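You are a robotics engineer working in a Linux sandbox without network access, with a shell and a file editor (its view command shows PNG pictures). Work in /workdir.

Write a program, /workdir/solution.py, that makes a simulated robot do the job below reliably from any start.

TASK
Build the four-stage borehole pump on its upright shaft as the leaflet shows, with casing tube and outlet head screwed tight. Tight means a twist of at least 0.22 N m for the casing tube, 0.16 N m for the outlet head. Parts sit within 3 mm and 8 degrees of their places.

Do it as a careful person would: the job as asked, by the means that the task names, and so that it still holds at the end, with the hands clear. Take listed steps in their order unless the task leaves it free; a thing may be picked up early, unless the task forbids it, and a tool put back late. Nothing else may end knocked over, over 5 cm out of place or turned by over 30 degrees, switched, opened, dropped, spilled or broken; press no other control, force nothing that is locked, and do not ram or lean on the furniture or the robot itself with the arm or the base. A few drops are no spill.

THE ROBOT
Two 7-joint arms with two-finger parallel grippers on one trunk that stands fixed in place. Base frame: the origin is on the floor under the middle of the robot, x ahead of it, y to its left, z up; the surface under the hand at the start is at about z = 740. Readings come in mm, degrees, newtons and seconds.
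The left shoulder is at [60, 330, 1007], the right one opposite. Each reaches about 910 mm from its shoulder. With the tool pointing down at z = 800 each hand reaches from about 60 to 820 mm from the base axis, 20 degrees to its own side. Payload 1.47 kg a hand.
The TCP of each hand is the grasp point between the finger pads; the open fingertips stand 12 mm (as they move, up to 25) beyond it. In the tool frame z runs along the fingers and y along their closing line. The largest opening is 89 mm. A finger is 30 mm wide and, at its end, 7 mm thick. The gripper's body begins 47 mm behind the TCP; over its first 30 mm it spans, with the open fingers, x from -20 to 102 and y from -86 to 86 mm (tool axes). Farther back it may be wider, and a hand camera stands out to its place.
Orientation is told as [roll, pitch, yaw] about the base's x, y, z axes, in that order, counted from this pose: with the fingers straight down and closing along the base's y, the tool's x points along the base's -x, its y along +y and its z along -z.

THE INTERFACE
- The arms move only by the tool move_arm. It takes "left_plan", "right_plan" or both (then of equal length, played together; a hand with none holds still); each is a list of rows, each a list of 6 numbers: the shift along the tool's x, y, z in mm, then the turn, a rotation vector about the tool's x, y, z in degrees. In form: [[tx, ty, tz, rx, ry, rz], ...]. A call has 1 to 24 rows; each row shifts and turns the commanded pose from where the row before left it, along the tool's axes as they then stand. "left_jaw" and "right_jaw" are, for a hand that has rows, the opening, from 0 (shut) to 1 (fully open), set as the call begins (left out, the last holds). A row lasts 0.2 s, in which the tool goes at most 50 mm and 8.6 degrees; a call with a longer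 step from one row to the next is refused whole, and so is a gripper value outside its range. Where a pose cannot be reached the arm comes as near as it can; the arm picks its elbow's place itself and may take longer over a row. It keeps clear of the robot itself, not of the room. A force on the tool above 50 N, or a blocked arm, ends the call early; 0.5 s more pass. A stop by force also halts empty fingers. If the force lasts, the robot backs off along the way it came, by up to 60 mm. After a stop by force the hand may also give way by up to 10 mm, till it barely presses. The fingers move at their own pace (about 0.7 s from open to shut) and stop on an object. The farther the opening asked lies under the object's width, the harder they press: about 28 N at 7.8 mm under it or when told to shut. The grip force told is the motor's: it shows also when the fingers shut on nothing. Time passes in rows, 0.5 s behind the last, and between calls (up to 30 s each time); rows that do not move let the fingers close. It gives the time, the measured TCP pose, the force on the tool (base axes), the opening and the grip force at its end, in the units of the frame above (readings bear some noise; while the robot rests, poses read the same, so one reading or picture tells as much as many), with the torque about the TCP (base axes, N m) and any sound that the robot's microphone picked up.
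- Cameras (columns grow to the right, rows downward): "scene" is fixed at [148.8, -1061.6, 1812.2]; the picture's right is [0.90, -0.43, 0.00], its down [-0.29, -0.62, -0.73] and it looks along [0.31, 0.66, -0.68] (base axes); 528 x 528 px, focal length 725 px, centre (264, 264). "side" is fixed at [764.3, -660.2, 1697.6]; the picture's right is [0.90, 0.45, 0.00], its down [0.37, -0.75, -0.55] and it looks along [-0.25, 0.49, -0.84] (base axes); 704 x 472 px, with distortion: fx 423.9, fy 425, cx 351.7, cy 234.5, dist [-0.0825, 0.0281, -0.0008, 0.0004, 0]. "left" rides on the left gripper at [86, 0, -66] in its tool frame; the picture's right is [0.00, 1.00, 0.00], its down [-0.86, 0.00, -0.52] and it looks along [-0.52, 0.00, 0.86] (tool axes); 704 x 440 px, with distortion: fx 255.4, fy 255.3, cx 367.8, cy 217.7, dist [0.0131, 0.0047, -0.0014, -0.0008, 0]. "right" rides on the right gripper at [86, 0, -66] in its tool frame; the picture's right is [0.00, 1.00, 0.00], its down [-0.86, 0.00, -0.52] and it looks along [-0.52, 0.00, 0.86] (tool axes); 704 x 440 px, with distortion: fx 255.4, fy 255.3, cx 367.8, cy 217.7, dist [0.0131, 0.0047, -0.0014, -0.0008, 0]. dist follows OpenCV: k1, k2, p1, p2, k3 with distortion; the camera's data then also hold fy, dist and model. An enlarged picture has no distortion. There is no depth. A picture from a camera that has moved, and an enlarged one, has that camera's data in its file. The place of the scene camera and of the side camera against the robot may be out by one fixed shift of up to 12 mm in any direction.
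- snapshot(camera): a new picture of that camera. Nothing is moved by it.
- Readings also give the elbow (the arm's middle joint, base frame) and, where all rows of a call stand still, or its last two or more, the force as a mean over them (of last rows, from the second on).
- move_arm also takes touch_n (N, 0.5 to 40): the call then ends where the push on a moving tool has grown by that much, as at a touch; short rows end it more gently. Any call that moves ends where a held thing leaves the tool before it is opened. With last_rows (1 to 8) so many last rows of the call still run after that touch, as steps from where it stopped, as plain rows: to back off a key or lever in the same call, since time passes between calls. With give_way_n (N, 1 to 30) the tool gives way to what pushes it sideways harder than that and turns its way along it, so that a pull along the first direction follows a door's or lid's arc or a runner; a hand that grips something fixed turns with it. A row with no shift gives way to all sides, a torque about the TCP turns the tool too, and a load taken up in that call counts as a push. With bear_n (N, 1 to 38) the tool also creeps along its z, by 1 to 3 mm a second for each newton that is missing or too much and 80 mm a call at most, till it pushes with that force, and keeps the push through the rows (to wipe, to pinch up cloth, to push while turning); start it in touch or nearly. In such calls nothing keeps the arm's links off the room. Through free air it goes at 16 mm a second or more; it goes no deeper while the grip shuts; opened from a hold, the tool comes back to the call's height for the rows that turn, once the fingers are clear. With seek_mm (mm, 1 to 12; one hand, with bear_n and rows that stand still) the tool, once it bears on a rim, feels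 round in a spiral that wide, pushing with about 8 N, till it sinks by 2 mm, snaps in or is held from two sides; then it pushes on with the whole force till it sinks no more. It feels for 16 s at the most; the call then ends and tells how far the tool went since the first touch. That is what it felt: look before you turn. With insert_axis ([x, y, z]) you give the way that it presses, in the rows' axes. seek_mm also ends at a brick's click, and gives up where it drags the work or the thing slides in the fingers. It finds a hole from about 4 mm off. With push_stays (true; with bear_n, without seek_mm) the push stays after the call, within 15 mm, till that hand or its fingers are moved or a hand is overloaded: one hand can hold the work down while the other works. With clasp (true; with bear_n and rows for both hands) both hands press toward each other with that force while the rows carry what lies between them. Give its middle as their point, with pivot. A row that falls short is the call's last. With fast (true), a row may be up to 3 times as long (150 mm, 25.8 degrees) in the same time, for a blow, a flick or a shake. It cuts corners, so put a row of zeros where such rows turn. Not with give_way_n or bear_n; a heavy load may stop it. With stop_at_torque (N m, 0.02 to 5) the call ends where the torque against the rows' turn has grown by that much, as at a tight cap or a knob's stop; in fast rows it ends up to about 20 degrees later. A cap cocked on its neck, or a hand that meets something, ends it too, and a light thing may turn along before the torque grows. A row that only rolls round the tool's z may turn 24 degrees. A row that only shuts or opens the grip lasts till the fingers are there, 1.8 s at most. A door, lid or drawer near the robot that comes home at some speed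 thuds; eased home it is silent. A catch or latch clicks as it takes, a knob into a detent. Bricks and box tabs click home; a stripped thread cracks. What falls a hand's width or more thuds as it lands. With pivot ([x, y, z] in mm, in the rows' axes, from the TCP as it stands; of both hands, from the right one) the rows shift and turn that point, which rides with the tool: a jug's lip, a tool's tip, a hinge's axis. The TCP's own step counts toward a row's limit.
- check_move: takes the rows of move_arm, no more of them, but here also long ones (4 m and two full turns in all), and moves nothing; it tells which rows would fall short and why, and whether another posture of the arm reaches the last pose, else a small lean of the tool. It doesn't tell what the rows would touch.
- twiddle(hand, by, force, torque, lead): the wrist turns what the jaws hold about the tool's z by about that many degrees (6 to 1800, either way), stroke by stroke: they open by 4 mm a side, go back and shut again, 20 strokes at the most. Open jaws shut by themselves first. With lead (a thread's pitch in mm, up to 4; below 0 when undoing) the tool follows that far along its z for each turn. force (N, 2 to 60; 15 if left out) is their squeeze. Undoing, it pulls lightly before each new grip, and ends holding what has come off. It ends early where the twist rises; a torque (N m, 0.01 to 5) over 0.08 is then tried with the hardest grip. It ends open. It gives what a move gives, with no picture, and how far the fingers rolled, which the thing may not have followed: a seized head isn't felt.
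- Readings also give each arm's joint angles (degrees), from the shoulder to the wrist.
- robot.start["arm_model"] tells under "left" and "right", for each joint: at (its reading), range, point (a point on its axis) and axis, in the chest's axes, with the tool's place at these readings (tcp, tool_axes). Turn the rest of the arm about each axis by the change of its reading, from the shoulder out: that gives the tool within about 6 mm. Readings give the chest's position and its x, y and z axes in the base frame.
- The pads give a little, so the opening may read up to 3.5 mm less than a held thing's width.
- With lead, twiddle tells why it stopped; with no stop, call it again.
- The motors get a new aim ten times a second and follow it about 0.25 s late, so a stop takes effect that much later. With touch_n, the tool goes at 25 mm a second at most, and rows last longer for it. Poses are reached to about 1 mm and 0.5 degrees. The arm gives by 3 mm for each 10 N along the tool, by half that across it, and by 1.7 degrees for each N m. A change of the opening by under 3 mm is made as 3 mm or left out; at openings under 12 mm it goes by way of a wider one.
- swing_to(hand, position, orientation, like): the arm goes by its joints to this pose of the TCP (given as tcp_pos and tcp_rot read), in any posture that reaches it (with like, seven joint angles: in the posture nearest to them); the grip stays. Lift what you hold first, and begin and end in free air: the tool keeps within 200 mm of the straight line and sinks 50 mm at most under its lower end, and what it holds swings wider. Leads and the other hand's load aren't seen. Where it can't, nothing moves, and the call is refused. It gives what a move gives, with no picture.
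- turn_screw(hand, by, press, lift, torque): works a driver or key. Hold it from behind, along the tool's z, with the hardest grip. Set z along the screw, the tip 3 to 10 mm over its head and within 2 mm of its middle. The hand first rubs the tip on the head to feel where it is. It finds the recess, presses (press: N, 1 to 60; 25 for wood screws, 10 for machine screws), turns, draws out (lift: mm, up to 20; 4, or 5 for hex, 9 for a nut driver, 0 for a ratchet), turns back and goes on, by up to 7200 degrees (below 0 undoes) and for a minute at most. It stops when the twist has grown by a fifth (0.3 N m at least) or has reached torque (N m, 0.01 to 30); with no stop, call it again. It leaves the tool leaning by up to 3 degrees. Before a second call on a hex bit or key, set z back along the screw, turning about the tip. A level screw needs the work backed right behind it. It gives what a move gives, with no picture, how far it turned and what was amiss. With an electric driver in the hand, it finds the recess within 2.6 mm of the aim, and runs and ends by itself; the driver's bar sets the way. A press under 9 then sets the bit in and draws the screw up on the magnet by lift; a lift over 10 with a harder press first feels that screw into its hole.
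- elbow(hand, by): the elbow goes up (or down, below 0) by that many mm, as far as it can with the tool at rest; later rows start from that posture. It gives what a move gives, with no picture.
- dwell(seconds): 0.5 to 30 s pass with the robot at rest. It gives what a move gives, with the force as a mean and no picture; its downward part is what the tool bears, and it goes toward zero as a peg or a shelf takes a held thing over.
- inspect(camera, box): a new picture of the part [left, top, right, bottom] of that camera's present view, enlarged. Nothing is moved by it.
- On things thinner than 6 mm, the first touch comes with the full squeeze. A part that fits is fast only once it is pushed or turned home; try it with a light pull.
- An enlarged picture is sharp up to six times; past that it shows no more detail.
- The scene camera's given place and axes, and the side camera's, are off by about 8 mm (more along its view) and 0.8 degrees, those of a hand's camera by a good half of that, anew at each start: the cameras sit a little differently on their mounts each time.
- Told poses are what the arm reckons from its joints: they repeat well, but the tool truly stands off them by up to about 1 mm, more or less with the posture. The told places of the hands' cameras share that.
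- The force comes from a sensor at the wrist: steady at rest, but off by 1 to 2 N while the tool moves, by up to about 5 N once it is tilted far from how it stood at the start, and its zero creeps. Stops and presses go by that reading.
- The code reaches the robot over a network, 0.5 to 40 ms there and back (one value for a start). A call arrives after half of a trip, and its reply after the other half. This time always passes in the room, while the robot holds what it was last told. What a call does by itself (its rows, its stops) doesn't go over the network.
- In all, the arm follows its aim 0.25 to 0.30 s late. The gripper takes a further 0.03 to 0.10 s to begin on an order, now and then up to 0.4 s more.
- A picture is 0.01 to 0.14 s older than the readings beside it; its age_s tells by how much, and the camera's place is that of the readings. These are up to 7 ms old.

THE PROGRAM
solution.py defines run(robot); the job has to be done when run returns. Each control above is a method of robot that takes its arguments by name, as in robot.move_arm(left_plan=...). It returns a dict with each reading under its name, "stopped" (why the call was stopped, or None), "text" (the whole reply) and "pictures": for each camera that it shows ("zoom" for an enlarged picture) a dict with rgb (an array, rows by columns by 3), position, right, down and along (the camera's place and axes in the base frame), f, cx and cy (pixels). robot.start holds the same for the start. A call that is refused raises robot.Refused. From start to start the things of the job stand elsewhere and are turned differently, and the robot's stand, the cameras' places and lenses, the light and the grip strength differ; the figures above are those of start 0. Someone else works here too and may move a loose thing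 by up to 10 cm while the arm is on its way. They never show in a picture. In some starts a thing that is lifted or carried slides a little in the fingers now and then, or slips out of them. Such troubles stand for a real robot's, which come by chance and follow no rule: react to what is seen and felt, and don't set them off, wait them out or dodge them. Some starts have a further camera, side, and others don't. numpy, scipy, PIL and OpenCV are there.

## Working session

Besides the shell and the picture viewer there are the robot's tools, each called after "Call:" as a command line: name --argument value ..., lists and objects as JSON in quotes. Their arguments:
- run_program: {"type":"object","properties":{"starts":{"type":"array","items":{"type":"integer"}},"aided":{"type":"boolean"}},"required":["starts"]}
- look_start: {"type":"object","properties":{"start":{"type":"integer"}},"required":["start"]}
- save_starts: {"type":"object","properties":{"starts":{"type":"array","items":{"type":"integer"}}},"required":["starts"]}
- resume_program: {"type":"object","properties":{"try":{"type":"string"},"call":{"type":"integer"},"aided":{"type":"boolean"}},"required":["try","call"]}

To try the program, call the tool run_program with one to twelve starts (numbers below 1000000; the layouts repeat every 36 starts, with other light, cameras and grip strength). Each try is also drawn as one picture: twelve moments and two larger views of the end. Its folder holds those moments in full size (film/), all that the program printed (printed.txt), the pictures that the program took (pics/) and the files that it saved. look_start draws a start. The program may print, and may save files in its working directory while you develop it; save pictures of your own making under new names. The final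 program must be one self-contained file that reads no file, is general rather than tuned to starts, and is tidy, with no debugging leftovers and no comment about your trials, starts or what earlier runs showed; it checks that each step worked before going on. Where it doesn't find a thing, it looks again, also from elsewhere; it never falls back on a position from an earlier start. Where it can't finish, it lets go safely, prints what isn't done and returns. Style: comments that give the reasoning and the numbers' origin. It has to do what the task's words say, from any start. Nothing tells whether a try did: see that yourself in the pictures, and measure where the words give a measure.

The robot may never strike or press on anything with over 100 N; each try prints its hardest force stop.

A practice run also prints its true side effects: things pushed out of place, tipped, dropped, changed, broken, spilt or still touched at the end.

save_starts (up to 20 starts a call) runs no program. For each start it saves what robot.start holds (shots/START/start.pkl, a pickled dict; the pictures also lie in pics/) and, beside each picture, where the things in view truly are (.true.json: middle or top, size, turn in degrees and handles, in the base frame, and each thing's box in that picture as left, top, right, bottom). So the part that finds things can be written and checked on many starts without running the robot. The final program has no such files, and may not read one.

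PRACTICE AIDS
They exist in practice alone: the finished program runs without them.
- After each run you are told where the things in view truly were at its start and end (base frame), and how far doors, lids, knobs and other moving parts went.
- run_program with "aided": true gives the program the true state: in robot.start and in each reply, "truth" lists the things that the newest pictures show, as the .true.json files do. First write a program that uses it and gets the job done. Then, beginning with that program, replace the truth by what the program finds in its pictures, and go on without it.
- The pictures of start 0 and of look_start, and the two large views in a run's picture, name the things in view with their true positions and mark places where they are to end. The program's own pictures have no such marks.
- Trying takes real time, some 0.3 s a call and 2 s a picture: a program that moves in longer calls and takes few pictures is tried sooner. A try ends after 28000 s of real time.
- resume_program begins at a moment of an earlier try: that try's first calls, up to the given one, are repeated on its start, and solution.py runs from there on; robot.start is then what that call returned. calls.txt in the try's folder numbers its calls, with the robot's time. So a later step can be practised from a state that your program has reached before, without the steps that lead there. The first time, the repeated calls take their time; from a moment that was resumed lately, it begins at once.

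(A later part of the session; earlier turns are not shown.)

```bash
cd /workdir; ls; ls runs; cat src/10_basics.py src/15_view.py src/20_chain.py
```

```text
__pycache__
cal0.py
dev.py
lib0.py
log.txt
m2.py
meas.py
mont.py
pics
runs
shots
solution.py
src
start0
tr.py
v
002_start1
003_start0
004_start0
005_start0
006_start0
007_start0
008_start0
009_start0
010_start0
011_start0
012_start0
012_start11
012_start13
012_start2
012_start3
012_start5
012_start6
012_start9
import cv2
import numpy as np
from scipy.optimize import least_squares, minimize
from scipy.spatial.transform import Rotation

BENCH = 740.0       # height of the bench top, from the task
UP = np.array([0.0, 0.0, 1.0])


class Stuck(Exception):
    """A step cannot be finished."""


def note(*words):
    """Development log."""
    print(*[np.round(w * 1.0, 2).tolist() if isinstance(w, (np.ndarray, float)) else w for w in words], file=LOG, flush=True)
LOG = open("log.txt", "w")


# ------------------------------------------------------------------ geometry

def unit(vector):
    return vector / np.linalg.norm(vector, axis=-1, keepdims=True)


def wrap(angle, period=360.0):
    return (angle + period / 2) % period - period / 2


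def level(heading):
    """Horizontal unit vector at this angle from the base's x axis."""
    a = np.radians(heading)
    return np.stack([np.cos(a), np.sin(a), np.zeros_like(a)], -1)


def bearing(vector):
    return np.degrees(np.arctan2(vector[..., 1], vector[..., 0]))


def turn(rotation_vector):
    """Rotation matrix of a rotation vector in degrees."""
    return Rotation.from_rotvec(np.asarray(rotation_vector, float), degrees=True).as_matrix()


def turn_of(matrix):
    return Rotation.from_matrix(matrix).as_rotvec(degrees=True)


def attitude(heading, lean):
    """Tool axes (as columns) with level closing line and the fingers leaning from straight
    down towards the heading. The hand's camera is then on the heading's side, on top."""
    ahead, t = level(heading), np.radians(np.asarray(lean, float))[..., None]
    x, z = ahead * np.cos(t) + UP * np.sin(t), ahead * np.sin(t) - UP * np.cos(t)
    return np.stack([x, np.cross(z, x), z], -1)


def at_height(point, z):
    return np.array([point[0], point[1], z], float)


# ------------------------------------------------------------------ pictures

class View:
    """A picture with its camera; `mount` corrects the told place (mm) and axes (degrees)."""

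    def __init__(self, picture, mount=np.zeros(6)):
        self.rgb = picture["rgb"]
        self.told_place = np.array(picture["position"], float)
        axes = np.array([picture["right"], picture["down"], picture["along"]], float).T
        self.told_axes = Rotation.from_matrix(axes).as_matrix()
        self.focal = np.array([picture["f"], picture.get("fy", picture["f"])])
        # The told centre counts from the corner of a pixel, array indices from its middle.
        self.centre = np.array([picture["cx"], picture["cy"]]) - 0.5
        self.distortion = np.array(picture.get("dist", np.zeros(5)), float)
        self.size = np.array(self.rgb.shape[1::-1])
        self.correct(mount)

    def correct(self, mount):
        self.place = self.told_place + self.told_axes @ mount[:3]
        self.axes = self.told_axes @ turn(mount[3:6])

    def project(self, points):
        local = (np.asarray(points, float) - self.place) @ self.axes
        x, y = np.moveaxis(local[..., :2] / np.maximum(local[..., 2:], 1e-3), -1, 0)
        k1, k2, p1, p2, k3 = self.distortion
        r2 = np.minimum(x * x + y * y, 4.0)
        gain = 1 + r2 * (k1 + r2 * (k2 + r2 * k3))
        bent = np.stack([x * gain + 2 * p1 * x * y + p2 * (r2 + 2 * x * x),
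                         y * gain + 2 * p2 * x * y + p1 * (r2 + 2 * y * y)], -1)
        return bent * self.focal + self.centre

    def rays(self, pixels):
        normal = (np.reshape(pixels, (-1, 1, 2)) - self.centre) / self.focal
        straight = cv2.undistortPoints(normal, np.eye(3), self.distortion).reshape(-1, 2)
        return np.c_[straight, np.ones(len(straight))] @ self.axes.T

    def on_plane(self, pixels, z):
        rays = self.rays(pixels)
        return self.place + rays * ((z - self.place[2]) / rays[:, 2:])

    def inside(self, pixels, margin=2):
        return ((pixels > margin) & (pixels < self.size - 1 - margin)).all(-1)


def sample(image, pixels):
    """Bilinear values of an image at an array of pixels."""
    flat = pixels.reshape(-1, pixels.shape[-2], 2).astype(np.float32)
    values = cv2.remap(image, flat, None, cv2.INTER_LINEAR, borderMode=cv2.BORDER_REPLICATE)
    return values.reshape(pixels.shape[:-1] + image.shape[2:])


# ---------------------------------------------------------------- kinematics

class Chain:
    """One arm's kinematics, for many postures at once; used to choose postures and check room."""

    def __init__(self, model, chest, side):
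        self.side = side                      # +1 for the left arm, -1 for the right one
        self.home = np.array(model["at"])
        self.limits = np.array(model["range"])
        self.points = np.array(model["point"]) + chest
        self.axes = unit(np.array(model["axis"]))
        self.tcp = np.array(model["tcp"]) + chest
        self.tool = Rotation.from_matrix(np.array(model["tool_axes"]).T).as_matrix()
        self.shoulder = self.points[0]

    def forward(self, joints):
        """TCP, tool axes, and each joint's point and axis, for rows of joint angles."""
        n = len(joints)
        rot, shift = np.tile(np.eye(3), (n, 1, 1)), np.zeros((n, 3))
        points, axes = np.empty((n, 7, 3)), np.empty((n, 7, 3))
        for i in range(7):
            points[:, i], axes[:, i] = rot @ self.points[i] + shift, rot @ self.axes[i]
            rot = rot @ turn(np.outer(joints[:, i] - self.home[i], self.axes[i]))
            shift = points[:, i] - rot @ self.points[i]
        return rot @ self.tcp + shift, rot @ self.tool, points, axes

    def solve(self, tcp, tool, near=None):
        """Postures for rows of poses, and which of them are reached with room to spare.

        Of all postures that reach a pose, this takes the one with the elbow up and the wrist
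        least twisted, or with `near` the one next to that posture."""
        tcp, tool = np.reshape(tcp, (-1, 3)), np.reshape(tool, (-1, 3, 3))
        if near is None:
            # 247 mm lie between TCP and wrist along the tool.
            azimuth = bearing(tcp - 247 * tool[:, :, 2] - self.shoulder)
            twist = wrap(bearing(tool[:, :, 1]) + 90 - azimuth)
            joints = np.tile([0.0, 15, 0, 110, 0, 45, 0], (len(tcp), 1))
            joints[:, 0], joints[:, 6] = -self.side * azimuth, self.side * twist
            liked, weight = np.zeros(7), np.array([0, 0, 1, 0, 0.5, 0, 0.05])
        else:
            joints = np.array(np.broadcast_to(near, (len(tcp), 7)), float)
            liked, weight = joints.copy(), np.full(7, 0.3)
        for step in range(40):
            p, rot, points, axes = self.forward(joints)
            # Lengths count in units of 200 mm, so that they weigh about as much as radians.
            miss = np.c_[(tcp - p) / 200, np.radians(turn_of(tool @ rot.transpose(0, 2, 1)))]
            jac = np.concatenate([np.cross(axes, p[:, None] - points) / 200, axes], 2)
            inverse = jac @ np.linalg.inv(jac.transpose(0, 2, 1) @ jac + 2e-3 * np.eye(6))
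            pull = np.radians(liked - joints)[..., None] * weight[:, None] * (step < 30)
            move = (inverse @ (miss[..., None] - jac.transpose(0, 2, 1) @ pull) + pull)[..., 0]
            move /= np.maximum(1, np.abs(move).max(1, keepdims=True) / 0.3)
            joints = np.clip(joints + np.degrees(move), *self.limits.T)
        spare = np.minimum(joints - self.limits[:, 0], self.limits[:, 1] - joints).min(1)
        # The arm is fully stretched with joint 4 at 23 degrees.
        return joints, (np.abs(miss).max(1) < 0.005) & (spare > 10) & (joints[:, 3] > 40)
```

```bash
cd /workdir; cat src/25_room.py src/30_hand.py; cat dev.py tr.py mont.py solution.py
```

```text
# ----------------------------------------------------------------- clearance

FULL_OPENING = 88.8
FINGER_HALF_WIDTH = 15.0


def finger_reach(opening):
    """How far the fingertips stand beyond the TCP. The fingers ride on 55 mm links that are
    upright at 20 mm opening, which gives the stated 12 mm when open and 25 mm at most."""
    return 25 - 54.8 + np.sqrt(54.8 ** 2 - (opening / 2 - 10) ** 2)


def hand_balls(opening):
    """Balls (x, y, z, radius in the tool's frame) that wrap the hand; the fingers' come first."""
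    tip, pad = finger_reach(opening), opening / 2
    finger = [(x, pad + 3.5, tip - 4, 4.5) for x in (-11, -4, 4, 11)]
    finger += [(x, pad + 6, tip - back, 7.5) for x in (-8, 8) for back in (14, 28)]
    link = [(0, pad + 9, tip - 46, 14), (0, 44 + opening / 3, -43 - opening / 4.5, 15)]
    body = [(0, y, -68, 23) for y in (-32, 0, 32)] + [(0, y, -100, 29) for y in (-24, 24)]
    body += [(0, 0, -135, 42), (0, 0, -185, 45), (0, 0, -240, 50)]
    body += [(-38, 0, -95, 27), (90, 0, -75, 20), (62, 0, -97, 12)]     # back box, camera, its stick
    return np.array([(x, s * y, z, r) for x, y, z, r in finger + link for s in (1, -1)] + body)


FINGER_BALLS = 16


class Room:
    """What stands on the bench: upright posts (x, y, radius, top) and the leaning leaflet."""

    def __init__(self, posts, leaflet=None):
        self.posts = np.reshape(posts, (-1, 4))
        self.leaflet = leaflet                # middle of its foot, and the heading away from the robot

    def gaps(self, centres, radii):
        """Each ball's distance from the nearest thing, the bench top aside."""
        gap = np.full(centres.shape[:-1], 500.0)
        for x, y, radius, top in self.posts:
            beside = np.hypot(centres[..., 0] - x, centres[..., 1] - y) - radius
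            above = centres[..., 2] - top
            outside = np.hypot(np.maximum(beside, 0), np.maximum(above, 0))
            gap = np.minimum(gap, outside + np.minimum(np.maximum(beside, above), 0))
        if self.leaflet is not None:
            foot, heading = self.leaflet
            back, along = (centres - foot) @ level(heading), (centres - foot) @ level(heading + 90)
            up, lean = centres[..., 2] - BENCH, np.radians(LEAFLET_LEAN)
            faces = np.stack([up * np.sin(lean) - back * np.cos(lean),
                              np.abs(along) - LEAFLET_WIDTH / 2, up - LEAFLET_HEIGHT])
            gap = np.minimum(gap, faces.max(0))
        return gap - radii


LEAFLET_WIDTH, LEAFLET_HEIGHT, LEAFLET_LEAN = 420.0, 270.0, 30.0


# -------------------------------------------------------------------- motion

HAND_AT_ZERO = np.diag([-1.0, 1.0, -1.0])     # tool axes at roll = pitch = yaw = 0
CAMERA_ON_TOOL = np.array([86.0, 0.0, -66.0])
CAMERA_LOOK = np.array([-0.5176, 0.0, 0.8556])
STILL = [[0.0] * 6]


class Hand:
    """One arm with its gripper and camera."""

    def __init__(self, robot, name):
        self.robot, self.name = robot, name
        self.side = 1 if name == "left" else -1
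        start = robot.start
        self.chain = Chain(start["arm_model"][name], np.array(start["chest position"]), self.side)
        self.mount = np.zeros(6)              # the camera's error on its mount, see calibrate()
        self.bench = BENCH                    # the bench top as this arm reckons it
        self.load = np.zeros((0, 4))          # balls that wrap what the hand holds
        self.read(start)
        self.aim = self.tcp, self.tool
        picture = start["pictures"][name]
        self.lens = {key: picture[key] for key in ("rgb", "f", "fy", "cx", "cy", "dist") if key in picture}

    def read(self, reply):
        def told(key):
            return np.array(reply[f"{self.name}_{key}"], float)
        self.tcp, self.joints = told("tcp_pos"), told("joint angles")
        self.tool = Rotation.from_euler("xyz", told("tcp_rot"), degrees=True).as_matrix() @ HAND_AT_ZERO
        self.force, self.torque = told("contact_force"), told("ft_torque")
        self.opening = float(told("grip_width"))
        self.stopped = reply["stopped"]
        if self.stopped:
            self.aim = self.tcp, self.tool
        self.reply = reply

    # ---- moves along straight lines

    def rows(self, rows, opening=None, **options):
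        if opening is not None:
            options[self.name + "_jaw"] = float(np.clip(opening / FULL_OPENING, 0, 1))
        self.read(self.robot.move_arm(**{self.name + "_plan": rows}, **options))
        note("  rows", self.name, self.reply["t"], len(rows), options, "tcp", self.tcp, "err", self.tcp - self.aim[0], "F", self.force, "T", self.torque, "w", self.opening, (self.stopped or "")[:90], self.reply.get("sound", ""))

    def line(self, tcp, tool=None, step=40.0, **options):
        """Go straight to a pose. Rows count from the commanded pose, so that is kept track of.
        Returns False where the move was stopped."""
        start, axes = self.aim
        tool = axes if tool is None else tool
        spin = turn_of(axes.T @ tool)
        count = int(max(1, np.ceil(np.linalg.norm(tcp - start) / step), np.ceil(np.linalg.norm(spin) / 8)))
        rows = [[*((axes @ turn(spin * i / count)).T @ (tcp - start) / count).tolist(), *(spin / count).tolist()]
                for i in range(count)]
        self.aim = np.array(tcp, float), tool
        for first in range(0, count, 24):
            self.rows(rows[first:first + 24], **options)
            if self.stopped:
                return False
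        return True

    def shift(self, offset, **options):
        return self.line(self.aim[0] + offset, **options)

    def jaws(self, opening):
        self.rows(STILL, opening)

    def rest(self):
        """Stand still for a steady force reading."""
        self.rows(STILL * 2)
        return self.force

    # ---- moves by the joints

    def clearance(self, room, joints, opening=None):
        """For rows of postures: the least gap at the fingers, at the rest of the hand with its
        load, and at the arm."""
        tcp, tool, points, axes = self.chain.forward(np.reshape(joints, (-1, 7)))
        balls = np.vstack([hand_balls(self.opening if opening is None else opening), self.load])
        centres = tcp[:, None] + balls[:, :3] @ tool.transpose(0, 2, 1)
        gaps = room.gaps(centres, balls[:, 3])
        body = slice(FINGER_BALLS, len(balls) - len(self.load))
        gaps[:, body] = np.minimum(gaps[:, body], centres[:, body, 2] - balls[body, 3] - BENCH)
        # The forearm lies along joint 5's axis, 343 mm long, and is thickest at the wrist.
        wrist, elbow = points[:, 4], points[:, 3]
        along = axes[:, 4] * np.sign(np.sum(axes[:, 4] * (elbow - wrist), 1, keepdims=True))
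        arm = np.stack([wrist + along * far for far in range(0, 350, 57)] + [elbow], 1)
        radii = np.array([62, 58, 52, 48, 48, 48, 48, 65])
        arm_gaps = np.minimum(room.gaps(arm, radii), arm[..., 2] - radii - BENCH)
        return gaps[:, :FINGER_BALLS].min(1), gaps[:, FINGER_BALLS:].min(1), arm_gaps.min(1)

    def swing(self, tcp, tool, joints):
        angles = Rotation.from_matrix(tool @ HAND_AT_ZERO).as_euler("xyz", degrees=True)
        reply = self.robot.swing_to(hand=self.name, position=tcp.tolist(), orientation=angles.tolist(),
                                    like=joints.tolist())
        self.aim = tcp, tool
        self.read(reply)
        note("  swing", self.name, reply["t"], "tcp", self.tcp, "j", np.round(self.joints), "dj", np.abs(self.joints - joints).max(), "w", self.opening, (self.stopped or "")[:90], reply.get("sound", ""))
        return not self.stopped

    def travel(self, room, tcp, tool, joints=None):
        """Swing to a pose by a way that is clear: directly, or else over raised ends.

        Swings also put the arm back into a chosen posture; in rows alone, elbow and wrist
        drift until a joint is at its limit. Returns False where the pose was not reached."""
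        tcp = np.array(tcp, float)
        if joints is None:
            joints, reached = (value[0] for value in self.chain.solve(tcp, tool))
            if not reached:
                return False
        ends = [(*self.aim, self.joints), (tcp, tool, joints)]
        # The way should be 30 mm clear, or no tighter than its ends are.
        wanted = min(30.0, np.min(self.clearance(room, [self.joints, joints])) - 3)
        for height in (0, 900, 950, 1000, 1050, 1100, 1150):
            way = ends[:1]
            for point, axes, near in ends:
                if point[2] < height - 10:
                    raised = at_height(point, height)
                    way.append((raised, axes, self.chain.solve(raised, axes, near)[0][0]))
            way.append(ends[1])
            postures = np.vstack([np.linspace(a[2], b[2], 25) for a, b in zip(way, way[1:])])
            lowest = self.chain.forward(postures)[0][:, 2].min()
            if np.min(self.clearance(room, postures)) >= wanted and lowest > min(tcp[2], self.tcp[2]) - 15:
                try:
                    return all(self.swing(*stop) for stop in way[1:])
                except self.robot.Refused as why:
                    note("  refused", why, way)
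                    return False
        note("  no way", tcp)
        return False

    # ---- pictures

    def picture(self, box):
        reply = self.robot.inspect(camera=self.name, box=[int(round(edge)) for edge in box])
        return View(reply["pictures"]["zoom"], self.mount)

    def close_up(self, point, radius):
        """An enlarged picture that holds a ball of this radius round the point."""
        across = np.array([0.0, 1.0, 0.0])
        axes = self.tool @ np.array([across, np.cross(CAMERA_LOOK, across), CAMERA_LOOK]).T
        whole = View(dict(self.lens, position=self.tcp + self.tool @ CAMERA_ON_TOOL,
                          right=axes[:, 0], down=axes[:, 1], along=axes[:, 2]), self.mount)
        corners = point + radius * np.vstack([axes.T[:2], -axes.T[:2]])
        pixels = whole.project(corners)
        # Beyond six times, enlarging shows no more.
        scale = np.clip((np.ptp(pixels, axis=0) / whole.size).max(), 1 / 6, 1)
        half = whole.size * scale / 2
        middle = np.clip((pixels.min(0) + pixels.max(0)) / 2, half, whole.size - half)
        return self.picture([*(middle - half), *(middle + half)])
import glob
for _f in sorted(glob.glob('/workdir/src/[1-8]*.py')): exec(compile(open(_f).read(),_f,'exec'))
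import json
def load(f,fix=np.zeros(6)):
    j=json.load(open(f[:-4]+'.json'));j['rgb']=cv2.imread(f)[...,::-1].copy();return View(j,fix)
class Fake:
    def __init__(s,n=0):
        import pickle; s.start=pickle.load(open(f'/workdir/shots/{n}/start.pkl','rb'))
np.set_printoptions(precision=2,suppress=True,linewidth=200)
import json,glob,pickle,numpy as np
def truth(s):
    names={}
    for f in glob.glob(f'/workdir/shots/{s}/pics/*.true.json'):
        for t in json.load(open(f))['things']:
            names[(t['name'],tuple(t['centre']))]=t
    return list(names.values())
def start(s): return pickle.load(open(f'/workdir/shots/{s}/start.pkl','rb'))
import sys,glob,cv2,numpy as np
# usage: mont.py cols width files...
cols=int(sys.argv[1]);w=int(sys.argv[2]);fs=sys.argv[3:]
ims=[]
for f in fs:
    i=cv2.imread(f);i=cv2.resize(i,(w,int(i.shape[0]*w/i.shape[1])),interpolation=cv2.INTER_AREA)
    cv2.putText(i,f.split('/')[-1][:-4],(3,14),0,.5,(0,255,255),1);ims.append(i)
h=max(i.shape[0] for i in ims)
ims=[np.pad(i,((0,h-i.shape[0]),(0,0),(0,0))) for i in ims]
while len(ims)%cols: ims.append(ims[0]*0)
cv2.imwrite('/workdir/v/a.png',np.vstack([np.hstack(ims[i:i+cols]) for i in range(0,len(ims),cols)]))
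exec(open('/workdir/dev.py').read())
def run(robot):
    H=[Hand(robot,n) for n in ("right","left")]
    room=Room([(570,-50,150,910)],(np.array([800.,-30,740]),0.))
    for h in H:
        h.travel(room,[380,h.side*450,1100],attitude(h.side*20,15))
    for h in H:
        s=-h.side
        for x,y,z,hd,lean in ((430,-420,1130,-30,10),(720,-400,1120,-20,16),(560,-300,1060,80,16),(720,-150,1120,10,22),(560,-80,1180,-50,25),(430,-150,1130,20,16)):
            R=attitude(hd*s,lean);p=np.array([x,y*s,z])-R@CAMERA_ON_TOOL
            h.travel(room,p,R)
            robot.snapshot(camera=h.name)
            h.picture([142,0,562,262])
        h.travel(room,[380,h.side*450,1100],attitude(h.side*20,15))
    if abs(robot.start["left_tcp_pos"][0]-368.1)>.05: return
    room=Room([(565.5,-60,30,900)],(np.array([825.,-28,740]),0.))
    h=H[1]
    for p in ((718,349,749),(765,145,746),(457,83,745),(465,-4,753)):
        p=np.array(p,float);az=bearing(p-h.chain.shoulder)
        for dh,t,look in ((0,31,31),(0,45,70),(60,35,65),(-60,35,65)):
            R=attitude(az+dh,t);c=p-attitude(az+dh,look)@CAMERA_LOOK*260
            if h.travel(room,c-R@CAMERA_ON_TOOL,R): h.close_up(p,35);note('pic',p)
    h.travel(room,[380,h.side*450,1100],attitude(h.side*20,15))
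    h=H[0]
    for hd,t,c in ((-40,40,(620,-300,940)),(30,30,(470,-600,940)),(0,31,(550,-450,1000)),(0,20,(700,-550,1020))):
        R=attitude(hd,t)
        if h.travel(room,c-R@CAMERA_ON_TOOL,R): h.close_up(np.array([550,-450,770.]),90);note('pic tube')
```

```bash
cd /workdir; cat cal0.py meas.py m2.py; cat runs/012_start0/log.txt | head -80; ls runs/012_start0/pics
```

```text
import numpy as np, cv2, json, glob, time
from scipy.spatial.transform import Rotation as Rot
from scipy.optimize import least_squares
class View:
    def __init__(s,pic,fix=None):
        s.rgb=pic['rgb'];s.told_c=np.array(pic['position'],float)
        A=np.array([pic['right'],pic['down'],pic['along']],float).T
        s.told_A=Rot.from_matrix(A).as_matrix()
        s.K=np.array([[pic['f'],0,pic['cx']],[0,pic.get('fy',pic['f']),pic['cy']],[0,0,1.]])
        s.dist=np.array(pic.get('dist',np.zeros(5)),float)
        s.correct(np.zeros(6) if fix is None else fix)
    def correct(s,fix):
        s.c=s.told_c+s.told_A@fix[:3];s.A=s.told_A@Rot.from_rotvec(np.radians(fix[3:6])).as_matrix()
    def project(s,P):
        q=(np.asarray(P,float)-s.c)@s.A;z=np.maximum(q[...,2],1e-3);x=q[...,0]/z;y=q[...,1]/z
        k1,k2,p1,p2,k3=s.dist;r2=np.minimum(x*x+y*y,4);g=1+r2*(k1+r2*(k2+r2*k3))
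        xd=x*g+2*p1*x*y+p2*(r2+2*x*x);yd=y*g+p1*(r2+2*y*y)+2*p2*x*y
        return np.stack([s.K[0,0]*xd+s.K[0,2]-OFF,s.K[1,1]*yd+s.K[1,2]-OFF],-1)
    def rays(s,uv):
        n=cv2.undistortPoints(np.asarray(uv,float).reshape(-1,1,2)+OFF,s.K,s.dist).reshape(-1,2)
        return np.c_[n,np.ones(len(n))]@s.A.T
    def hit(s,uv,z):
        d=s.rays(uv);return s.c+d*((z-s.c[2])/d[:,2])[:,None]
    def ortho(s,x0,y0,nx,ny,res,z):
        X,Y=np.meshgrid(x0+res*np.arange(nx),y0+res*np.arange(ny))
        uv=s.project(np.stack([X,Y,np.full_like(X,z)],-1)).astype(np.float32)
        h,w=s.rgb.shape[:2]
        ok=(uv[...,0]>1)&(uv[...,0]<w-2)&(uv[...,1]>1)&(uv[...,1]<h-2)
        return cv2.remap(s.rgb,uv[...,0],uv[...,1],cv2.INTER_LINEAR),ok
OFF=0.5
def load(f,fix=None):
    j=json.load(open(f[:-4]+'.json'));j['rgb']=cv2.imread(f)[...,::-1].copy();return View(j,fix)
def match(views,x0,y0,n,res,R=12,S=14):
    O=[]
    for v in views:
        im,ok=v.ortho(x0,y0,n,n,res,740.)
        g=np.log(cv2.cvtColor(im,cv2.COLOR_RGB2GRAY).astype(np.float32)+10)
        g=cv2.GaussianBlur(g,(0,0),1.)-cv2.GaussianBlur(g,(0,0),5)
        f=im.astype(np.float32)+1
        rg=cv2.GaussianBlur(np.log(f[...,0]/f[...,2]),(0,0),1.5);L=cv2.GaussianBlur(np.log(f.sum(2)),(0,0),1.5)
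        wood=ok&(abs(rg-np.median(rg[ok]))<.17)&(abs(L-np.median(L[ok]))<.55)
        m=cv2.erode(wood.astype(np.uint8),np.ones((2*R+7,2*R+7),np.uint8),borderValue=0)
        m[:R+S+1]=m[-R-S-1:]=0;m[:,:R+S+1]=m[:,-R-S-1:]=0
        O.append((g,m))
    M=[]
    for i in range(len(views)):
        for j in range(i+1,len(views)):
            m=O[i][1]&O[j][1]
            pts=cv2.goodFeaturesToTrack(O[i][0],60,.05,R,mask=m,blockSize=9)
            if pts is None: continue
            A=[];Bq=[]
            for x,y in pts.reshape(-1,2).astype(int):
                c=cv2.matchTemplate(O[j][0][y-R-S:y+R+S+1,x-R-S:x+R+S+1],O[i][0][y-R:y+R+1,x-R:x+R+1],cv2.TM_CCOEFF_NORMED)
                _,mx,_,(a,b)=cv2.minMaxLoc(c)
                if mx<.8 or not(0<a<2*S and 0<b<2*S):continue
                w=c[b-1:b+2,a-1:a+2].astype(float)
                g=np.array([w[1,2]-w[1,0],w[2,1]-w[0,1]])/2
                hxy=(w[2,2]+w[0,0]-w[0,2]-w[2,0])/4
                H=np.array([[w[1,2]+w[1,0]-2*w[1,1],hxy],[hxy,w[2,1]+w[0,1]-2*w[1,1]]])
                if np.linalg.det(H)<=0: continue
                d=-np.linalg.solve(H,g)
                if abs(d).max()>1: continue
                A.append([x0+res*x,y0+res*y,740]);Bq.append([x0+res*(x+a-S+d[0]),y0+res*(y+b-S+d[1]),740])
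            if len(A)>3: M.append((i,j,views[i].project(A),views[j].project(Bq)))
    return M
def solve(views,M,x=None,zfree=True):
    def res(x):
        for v in views:v.correct(x)
        return np.concatenate([(views[i].hit(a,740+x[6])-views[j].hit(b,740+x[6]))[:,:2].ravel() for i,j,a,b in M]+[x[:3]/50,x[3:6]/5,[x[6]/(50 if zfree else .001)]])
    r=least_squares(res,np.zeros(7) if x is None else x,loss='soft_l1',f_scale=.3)
    e=res(r.x)
    return r.x,np.median(abs(e)),len(e)//2
if __name__=='__main__':
    np.set_printoptions(precision=2,suppress=True,linewidth=200)
    d='runs/006_start0/pics/'
    R=sorted(glob.glob(d+'*right.png'));Z=sorted(glob.glob(d+'*zoom.png'))
    for name,fs,res in (('full yaw',R[1:7],1.),('full all',R[0:13],1.),('zoom yaw',Z[:6],.6),('zoom all',Z[:10],.6)):
        t=time.time()
        V=[load(f) for f in fs];n=int(640/res) if res==1 else 600
        x=None
        for it in range(2):
            M=match(V,569-n*res/2,-80-n*res/2,n,res,S=int(16/res) if it==0 else 4)
            x,e,k=solve(V,M,x,zfree='all' in name)
        print(name,x,e,k,time.time()-t)
        print([ (i,j,len(a),np.round(np.median((V[i].hit(a,740+x[6])-V[j].hit(b,740+x[6]))[:,:2],0),1).tolist()) for i,j,a,b in M if i<2])
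from cal0 import *
from scipy.ndimage import map_coordinates, maximum_filter
def grads(v,s=1.):
    g=cv2.GaussianBlur(np.sqrt(v.rgb.astype(np.float32)),(0,0),s)
    v.gx=cv2.Sobel(g,cv2.CV_32F,1,0)/8;v.gy=cv2.Sobel(g,cv2.CV_32F,0,1)/8
def samp(im,uv):
    sh=uv.shape[:-1];uv=uv.reshape(-1,sh[-1],2).astype(np.float32)
    return cv2.remap(im,uv[...,0],uv[...,1],cv2.INTER_LINEAR).reshape(*sh,-1)
def energy(V,c,r,z,n=120):
    a=np.linspace(0,2*np.pi,n,endpoint=False);E=0
    r=np.asarray(r,float)[...,None];z=np.asarray(z,float)[...,None]
    P=np.stack(np.broadcast_arrays(c[0]+r*np.cos(a),c[1]+r*np.sin(a),z+0*a),-1)
    for v in V:
        uv=v.project(P);t=np.roll(uv,-1,-2)-np.roll(uv,1,-2);t/=np.linalg.norm(t,axis=-1,keepdims=True)+1e-9
        e=np.linalg.norm(samp(v.gx,uv)*t[...,1:2]-samp(v.gy,uv)*t[...,0:1],axis=-1)
        E=E+np.minimum(e,.6).mean(-1)
    return E/len(V)
def rz(V,c,rr,zz,top=14):
    E=np.array([energy(V,c,rr,np.full(len(rr),z)) for z in zz])
    m=(maximum_filter(E,(9,5))==E);idx=np.argwhere(m);idx=sorted(idx,key=lambda i:-E[tuple(i)])[:top]
    print([(round(float(rr[j]),2),round(float(zz[i]),1),round(float(E[i,j]),2)) for i,j in idx])
    return E
def tri(VU):
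    A=0;b=0
    for v,uv in VU:
        d=v.rays([uv])[0];d/=np.linalg.norm(d);M=np.eye(3)-np.outer(d,d);A=A+M;b=b+M@v.c
    p=np.linalg.solve(A,b);return p,[np.round(v.project(p)-uv,1) for v,uv in VU]
from meas import *
from scipy.optimize import minimize
np.set_printoptions(precision=2,suppress=True,linewidth=200)
fixR=np.array([1.02,-1.2,-6.7,-.05,-.22,-.46])
v=load('runs/004_start0/pics/003_right.png',fixR)
for uv,y in (((703-210,439-230),112),((703-474,439-232),-240)):
    d=v.rays([uv])[0];print('leaflet top',v.c+d*(y-v.c[1])/d[1])
d='runs/007_start0/pics/'
V=[load(f) for f in sorted(glob.glob(d+'*left.png'))[:6]]
x=None
for it in range(2):
    M=match(V,200,-100,640,1.,S=16 if it==0 else 4);x,e,k=solve(V,M,x)
print('left',x,e,k);fixL=x[:6]
Z=sorted(glob.glob('runs/011_start0/pics/*zoom.png'))
i=0
for name,p,n,fix,zmax in (('cup',(673,-111),4,fixR,20),('imp',(500,-272),3,fixR,25),('diff',(410,-97),3,fixR,15),('head',(596,-305),3,fixR,55),('poppet',(465,175),3,fixL,25),('seat',(720,43),3,fixL,15)):
    V=[load(f,fix) for f in Z[i:i+n]];i+=n
    for v in V:grads(v)
    r,z={'cup':(24,15.5),'imp':(21,7),'diff':(24,11.5),'head':(30,12),'poppet':(17.5,7),'seat':(24,11)}[name]
    best=None
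    for dx in np.arange(-3,3.1,.5):
        for dy in np.arange(-3,3.1,.5):
            rr,zz=np.meshgrid(np.arange(r-1.5,r+1.6,.25),np.arange(z-3,z+3.1,.5))
            E=energy(V,(p[0]+dx,p[1]+dy),rr.ravel(),739.5+zz.ravel(),48);k=E.argmax()
            if best is None or E[k]>best[0]: best=(E[k],p[0]+dx,p[1]+dy,rr.ravel()[k],739.5+zz.ravel()[k])
    o=minimize(lambda q:-energy(V,q[:2],[q[2]],[q[3]])[0],best[1:],method='Powell').x
    print(name,o)
    rz(V,o[:2],np.arange(3,32,.1),np.arange(738,740+zmax,.25),9)
  swing right 3.5 tcp [379.6, -450.3, 1099.4] j [-20.0, -39.0, -0.0, 133.0, 0.0, 71.0, -0.0] dj 0.41 w 88.8  
  swing left 6.9 tcp [379.7, 450.4, 1100.6] j [-20.0, -39.0, -1.0, 133.0, -0.0, 71.0, -0.0] dj 0.94 w 88.8  
  swing right 8.1 tcp [366.5, -383.5, 1050.4] j [-10.0, -42.0, 2.0, 141.0, -2.0, 71.0, 22.0] dj 0.17 w 88.8  
  swing right 10.1 tcp [659.8, -377.5, 1032.6] j [-2.0, 12.0, -1.0, 96.0, -5.0, 57.0, 19.0] dj 0.17 w 88.8  
  swing right 13.3 tcp [548.8, -363.3, 973.3] j [-15.0, 4.0, 4.0, 113.0, 17.0, 65.0, -98.0] dj 3.57 w 88.8  
  swing right 16.2 tcp [665.9, -159.0, 1026.9] j [15.0, 13.0, 2.0, 98.0, -4.0, 46.0, 8.0] dj 2.4 w 88.8  
  swing right 18.8 tcp [527.6, -41.4, 1083.9] j [41.0, 13.0, 2.0, 85.0, -26.0, 84.0, 96.0] dj 5.4 w 88.8  
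  swing right 21.3 tcp [369.6, -172.0, 1042.7] j [26.0, -39.0, 2.0, 143.0, -1.0, 60.0, 8.0] dj 0.7 w 88.8  
  swing right 23.9 tcp [380.4, -449.0, 1099.4] j [-20.0, -39.0, -0.0, 134.0, -0.0, 70.0, -0.0] dj 0.31 w 88.8  
  swing left 25.1 tcp [366.2, 383.6, 1050.2] j [-10.0, -42.0, 2.0, 141.0, -3.0, 71.0, 22.0] dj 0.24 w 88.8  
  swing left 27.1 tcp [660.1, 378.0, 1032.7] j [-2.0, 12.0, -1.0, 96.0, -5.0, 57.0, 19.0] dj 0.37 w 88.8  
  swing left 30.3 tcp [548.7, 363.6, 972.8] j [-15.0, 4.0, 4.0, 113.0, 17.0, 65.0, -98.0] dj 3.17 w 88.8  
  swing left 33.2 tcp [665.5, 159.5, 1026.4] j [15.0, 14.0, 1.0, 98.0, -4.0, 47.0, 8.0] dj 1.9 w 88.8  
  swing left 35.8 tcp [527.8, 41.7, 1084.1] j [41.0, 13.0, 1.0, 85.0, -25.0, 84.0, 96.0] dj 4.82 w 88.8  
  swing left 38.3 tcp [369.1, 172.2, 1042.4] j [26.0, -39.0, 2.0, 143.0, -1.0, 60.0, 8.0] dj 0.87 w 88.8  
  swing left 40.1 tcp [379.8, 450.3, 1100.4] j [-20.0, -39.0, -0.0, 133.0, -0.0, 71.0, -1.0] dj 0.24 w 88.8  
  swing left 42.8 tcp [679.2, 347.8, 908.1] j [-2.0, 16.0, 0.0, 120.0, 0.0, 13.0, -0.0] dj 0.39 w 88.8  
pic [718.0, 349.0, 749.0]
  swing left 45.3 tcp [541.2, 344.0, 844.1] j [-2.0, 11.0, 1.0, 157.0, 1.0, -33.0, -1.0] dj 0.92 w 88.8  
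pic [718.0, 349.0, 749.0]
  swing left 46.4 tcp [541.3, 344.2, 899.9] j [-2.0, -2.0, 1.0, 158.0, 1.0, -20.0, -1.0] dj 1.44 w 88.8  
  swing left 49.2 tcp [634.0, 192.9, 900.2] j [36.0, 26.0, -13.0, 100.0, -36.0, 57.0, 106.0] dj 1.35 w 88.8  
  swing left 50.1 tcp [634.7, 193.2, 861.6] j [35.0, 30.0, -13.0, 101.0, -36.0, 54.0, 109.0] dj 1.37 w 88.8  
pic [718.0, 349.0, 749.0]
  swing left 51.0 tcp [633.9, 192.5, 900.1] j [36.0, 26.0, -13.0, 100.0, -35.0, 58.0, 106.0] dj 0.35 w 88.8  
  swing left 55.9 tcp [625.6, 499.9, 899.8] j [-38.0, 26.0, 11.0, 99.0, 36.0, 58.0, -106.0] dj 0.38 w 88.8  
  swing left 56.9 tcp [625.5, 499.8, 861.5] j [-37.0, 29.0, 12.0, 101.0, 37.0, 54.0, -109.0] dj 0.42 w 88.8  
pic [718.0, 349.0, 749.0]
  swing left 60.0 tcp [727.6, 154.2, 905.4] j [16.0, 29.0, -1.0, 102.0, 1.0, 19.0, -1.0] dj 1.09 w 88.8  
pic [765.0, 145.0, 746.0]
  swing left 61.7 tcp [593.7, 190.1, 841.5] j [14.0, 19.0, 2.0, 143.0, 1.0, -27.0, -1.0] dj 1.49 w 88.8  
pic [765.0, 145.0, 746.0]
  swing left 62.7 tcp [593.5, 190.0, 899.6] j [13.0, 9.0, 2.0, 144.0, 1.0, -18.0, -1.0] dj 0.25 w 88.8  
  swing left 65.4 tcp [640.8, 18.8, 900.2] j [49.0, 39.0, -14.0, 81.0, -30.0, 61.0, 98.0] dj 0.56 w 88.8  
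  swing left 66.3 tcp [640.4, 18.7, 858.9] j [49.0, 42.0, -14.0, 82.0, -31.0, 57.0, 101.0] dj 0.59 w 88.8  
pic [765.0, 145.0, 746.0]
  swing left 67.2 tcp [640.1, 19.0, 899.8] j [49.0, 39.0, -14.0, 81.0, -30.0, 60.0, 98.0] dj 0.15 w 88.8  
  swing left 71.8 tcp [718.6, 316.0, 900.2] j [-19.0, 39.0, 14.0, 81.0, 31.0, 61.0, -98.0] dj 0.3 w 88.8  
  swing left 72.6 tcp [718.5, 315.6, 859.9] j [-19.0, 42.0, 14.0, 82.0, 31.0, 57.0, -101.0] dj 0.34 w 88.8  
pic [765.0, 145.0, 746.0]
  swing left 75.4 tcp [424.4, 103.4, 904.2] j [31.0, -16.0, 1.0, 159.0, 0.0, 6.0, -0.0] dj 0.71 w 88.8  
pic [457.0, 83.0, 745.0]
  swing left 78.7 tcp [300.9, -0.5, 857.7] j [58.0, 3.0, 12.0, 137.0, -44.0, 55.0, 128.0] dj 12.92 w 88.8  
pic [457.0, 83.0, 745.0]
  swing left 79.8 tcp [300.9, -0.8, 900.3] j [58.0, -2.0, 12.0, 135.0, -40.0, 60.0, 123.0] dj 0.51 w 88.8  
  swing left 85.4 tcp [463.2, 260.2, 900.0] j [1.0, -2.0, -7.0, 135.0, 41.0, 60.0, -123.0] dj 8.24 w 88.8  
  swing left 86.3 tcp [463.8, 260.2, 857.6] j [1.0, 3.0, -7.0, 136.0, 44.0, 55.0, -128.0] dj 8.14 w 88.8  
pic [457.0, 83.0, 745.0]
  swing left 89.6 tcp [435.3, 20.9, 912.4] j [37.0, -6.0, 3.0, 148.0, 1.0, 8.0, -1.0] dj 2.91 w 88.8  
pic [465.0, -4.0, 753.0]
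  swing left 92.8 tcp [299.1, -66.7, 866.4] j [71.0, 10.0, 2.0, 127.0, -44.0, 56.0, 123.0] dj 6.25 w 88.8  
pic [465.0, -4.0, 753.0]
  swing left 93.8 tcp [299.3, -66.2, 900.7] j [70.0, 6.0, 3.0, 126.0, -42.0, 59.0, 119.0] dj 0.4 w 88.8  
  swing left 99.2 tcp [494.5, 171.6, 900.0] j [5.0, 6.0, 0.0, 126.0, 42.0, 59.0, -119.0] dj 3.3 w 88.8  
  swing left 100.1 tcp [495.1, 170.4, 865.5] j [5.0, 10.0, 1.0, 127.0, 44.0, 55.0, -123.0] dj 3.06 w 88.8  
pic [465.0, -4.0, 753.0]
  swing left 103.2 tcp [379.9, 449.7, 1100.2] j [-21.0, -39.0, -0.0, 133.0, 0.0, 70.0, -1.0] dj 0.28 w 88.8  
  swing right 107.0 tcp [602.2, -285.4, 834.5] j [19.0, 17.0, -8.0, 126.0, -72.0, 30.0, 115.0] dj 2.17 w 88.8  
pic tube
  swing right 108.1 tcp [601.3, -285.2, 900.4] j [18.0, 8.0, -6.0, 127.0, -62.0, 34.0, 102.0] dj 0.37 w 88.8  
  swing right 113.0 tcp [433.9, -621.5, 900.0] j [-52.0, 3.0, 3.0, 129.0, 40.0, 49.0, -106.0] dj 1.51 w 88.8  
  swing right 113.8 tcp [434.0, -621.4, 839.4] j [-51.0, 10.0, 4.0, 131.0, 46.0, 42.0, -114.0] dj 1.78 w 88.8  
pic tube
  swing right 116.0 tcp [509.8, -450.3, 899.1] j [-4.0, -8.0, -8.0, 150.0, 35.0, 10.0, -46.0] dj 0.18 w 88.8  
pic tube
  swing right 118.4 tcp [641.9, -549.5, 929.2] j [-25.0, 19.0, 3.0, 105.0, 11.0, 38.0, -30.0] dj 0.58 w 88.8  
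pic tube
000_left.json
000_left.png
000_right.json
000_right.png
000_scene.json
000_scene.png
000_side.json
000_side.png
005_right.json
005_right.png
006_zoom.json
006_zoom.png
008_right.json
008_right.png
009_zoom.json
009_zoom.png
012_right.json
012_right.png
013_zoom.json
013_zoom.png
015_right.json
015_right.png
016_zoom.json
016_zoom.png
019_right.json
019_right.png
020_zoom.json
020_zoom.png
022_right.json
022_right.png
023_zoom.json
023_zoom.png
027_left.json
027_left.png
028_zoom.json
028_zoom.png
030_left.json
030_left.png
031_zoom.json
031_zoom.png
034_left.json
034_left.png
035_zoom.json
035_zoom.png
037_left.json
037_left.png
038_zoom.json
038_zoom.png
041_left.json
041_left.png
042_zoom.json
042_zoom.png
044_left.json
044_left.png
045_zoom.json
045_zoom.png
049_zoom.json
049_zoom.png
051_zoom.json
051_zoom.png
056_zoom.json
056_zoom.png
061_zoom.json
061_zoom.png
063_zoom.json
063_zoom.png
066_zoom.json
066_zoom.png
070_zoom.json
070_zoom.png
076_zoom.json
076_zoom.png
078_zoom.json
078_zoom.png
081_zoom.json
081_zoom.png
086_zoom.json
086_zoom.png
088_zoom.json
088_zoom.png
091_zoom.json
091_zoom.png
096_zoom.json
096_zoom.png
100_zoom.json
100_zoom.png
105_zoom.json
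105_zoom.png
107_zoom.json
107_zoom.png
109_zoom.json
109_zoom.png
```

```bash
cd /workdir; python mont.py 3 620 runs/012_start0/pics/00[58]_right.png runs/012_start0/pics/01[259]_right.png runs/012_start0/pics/022_right.png runs/012_start0/pics/0[234]*_left.png && cp v/a.png v/b.png && python mont.py 3 620 $(ls runs/012_start0/pics/*zoom.png | head -12) && echo ok
```

```text
ok
```

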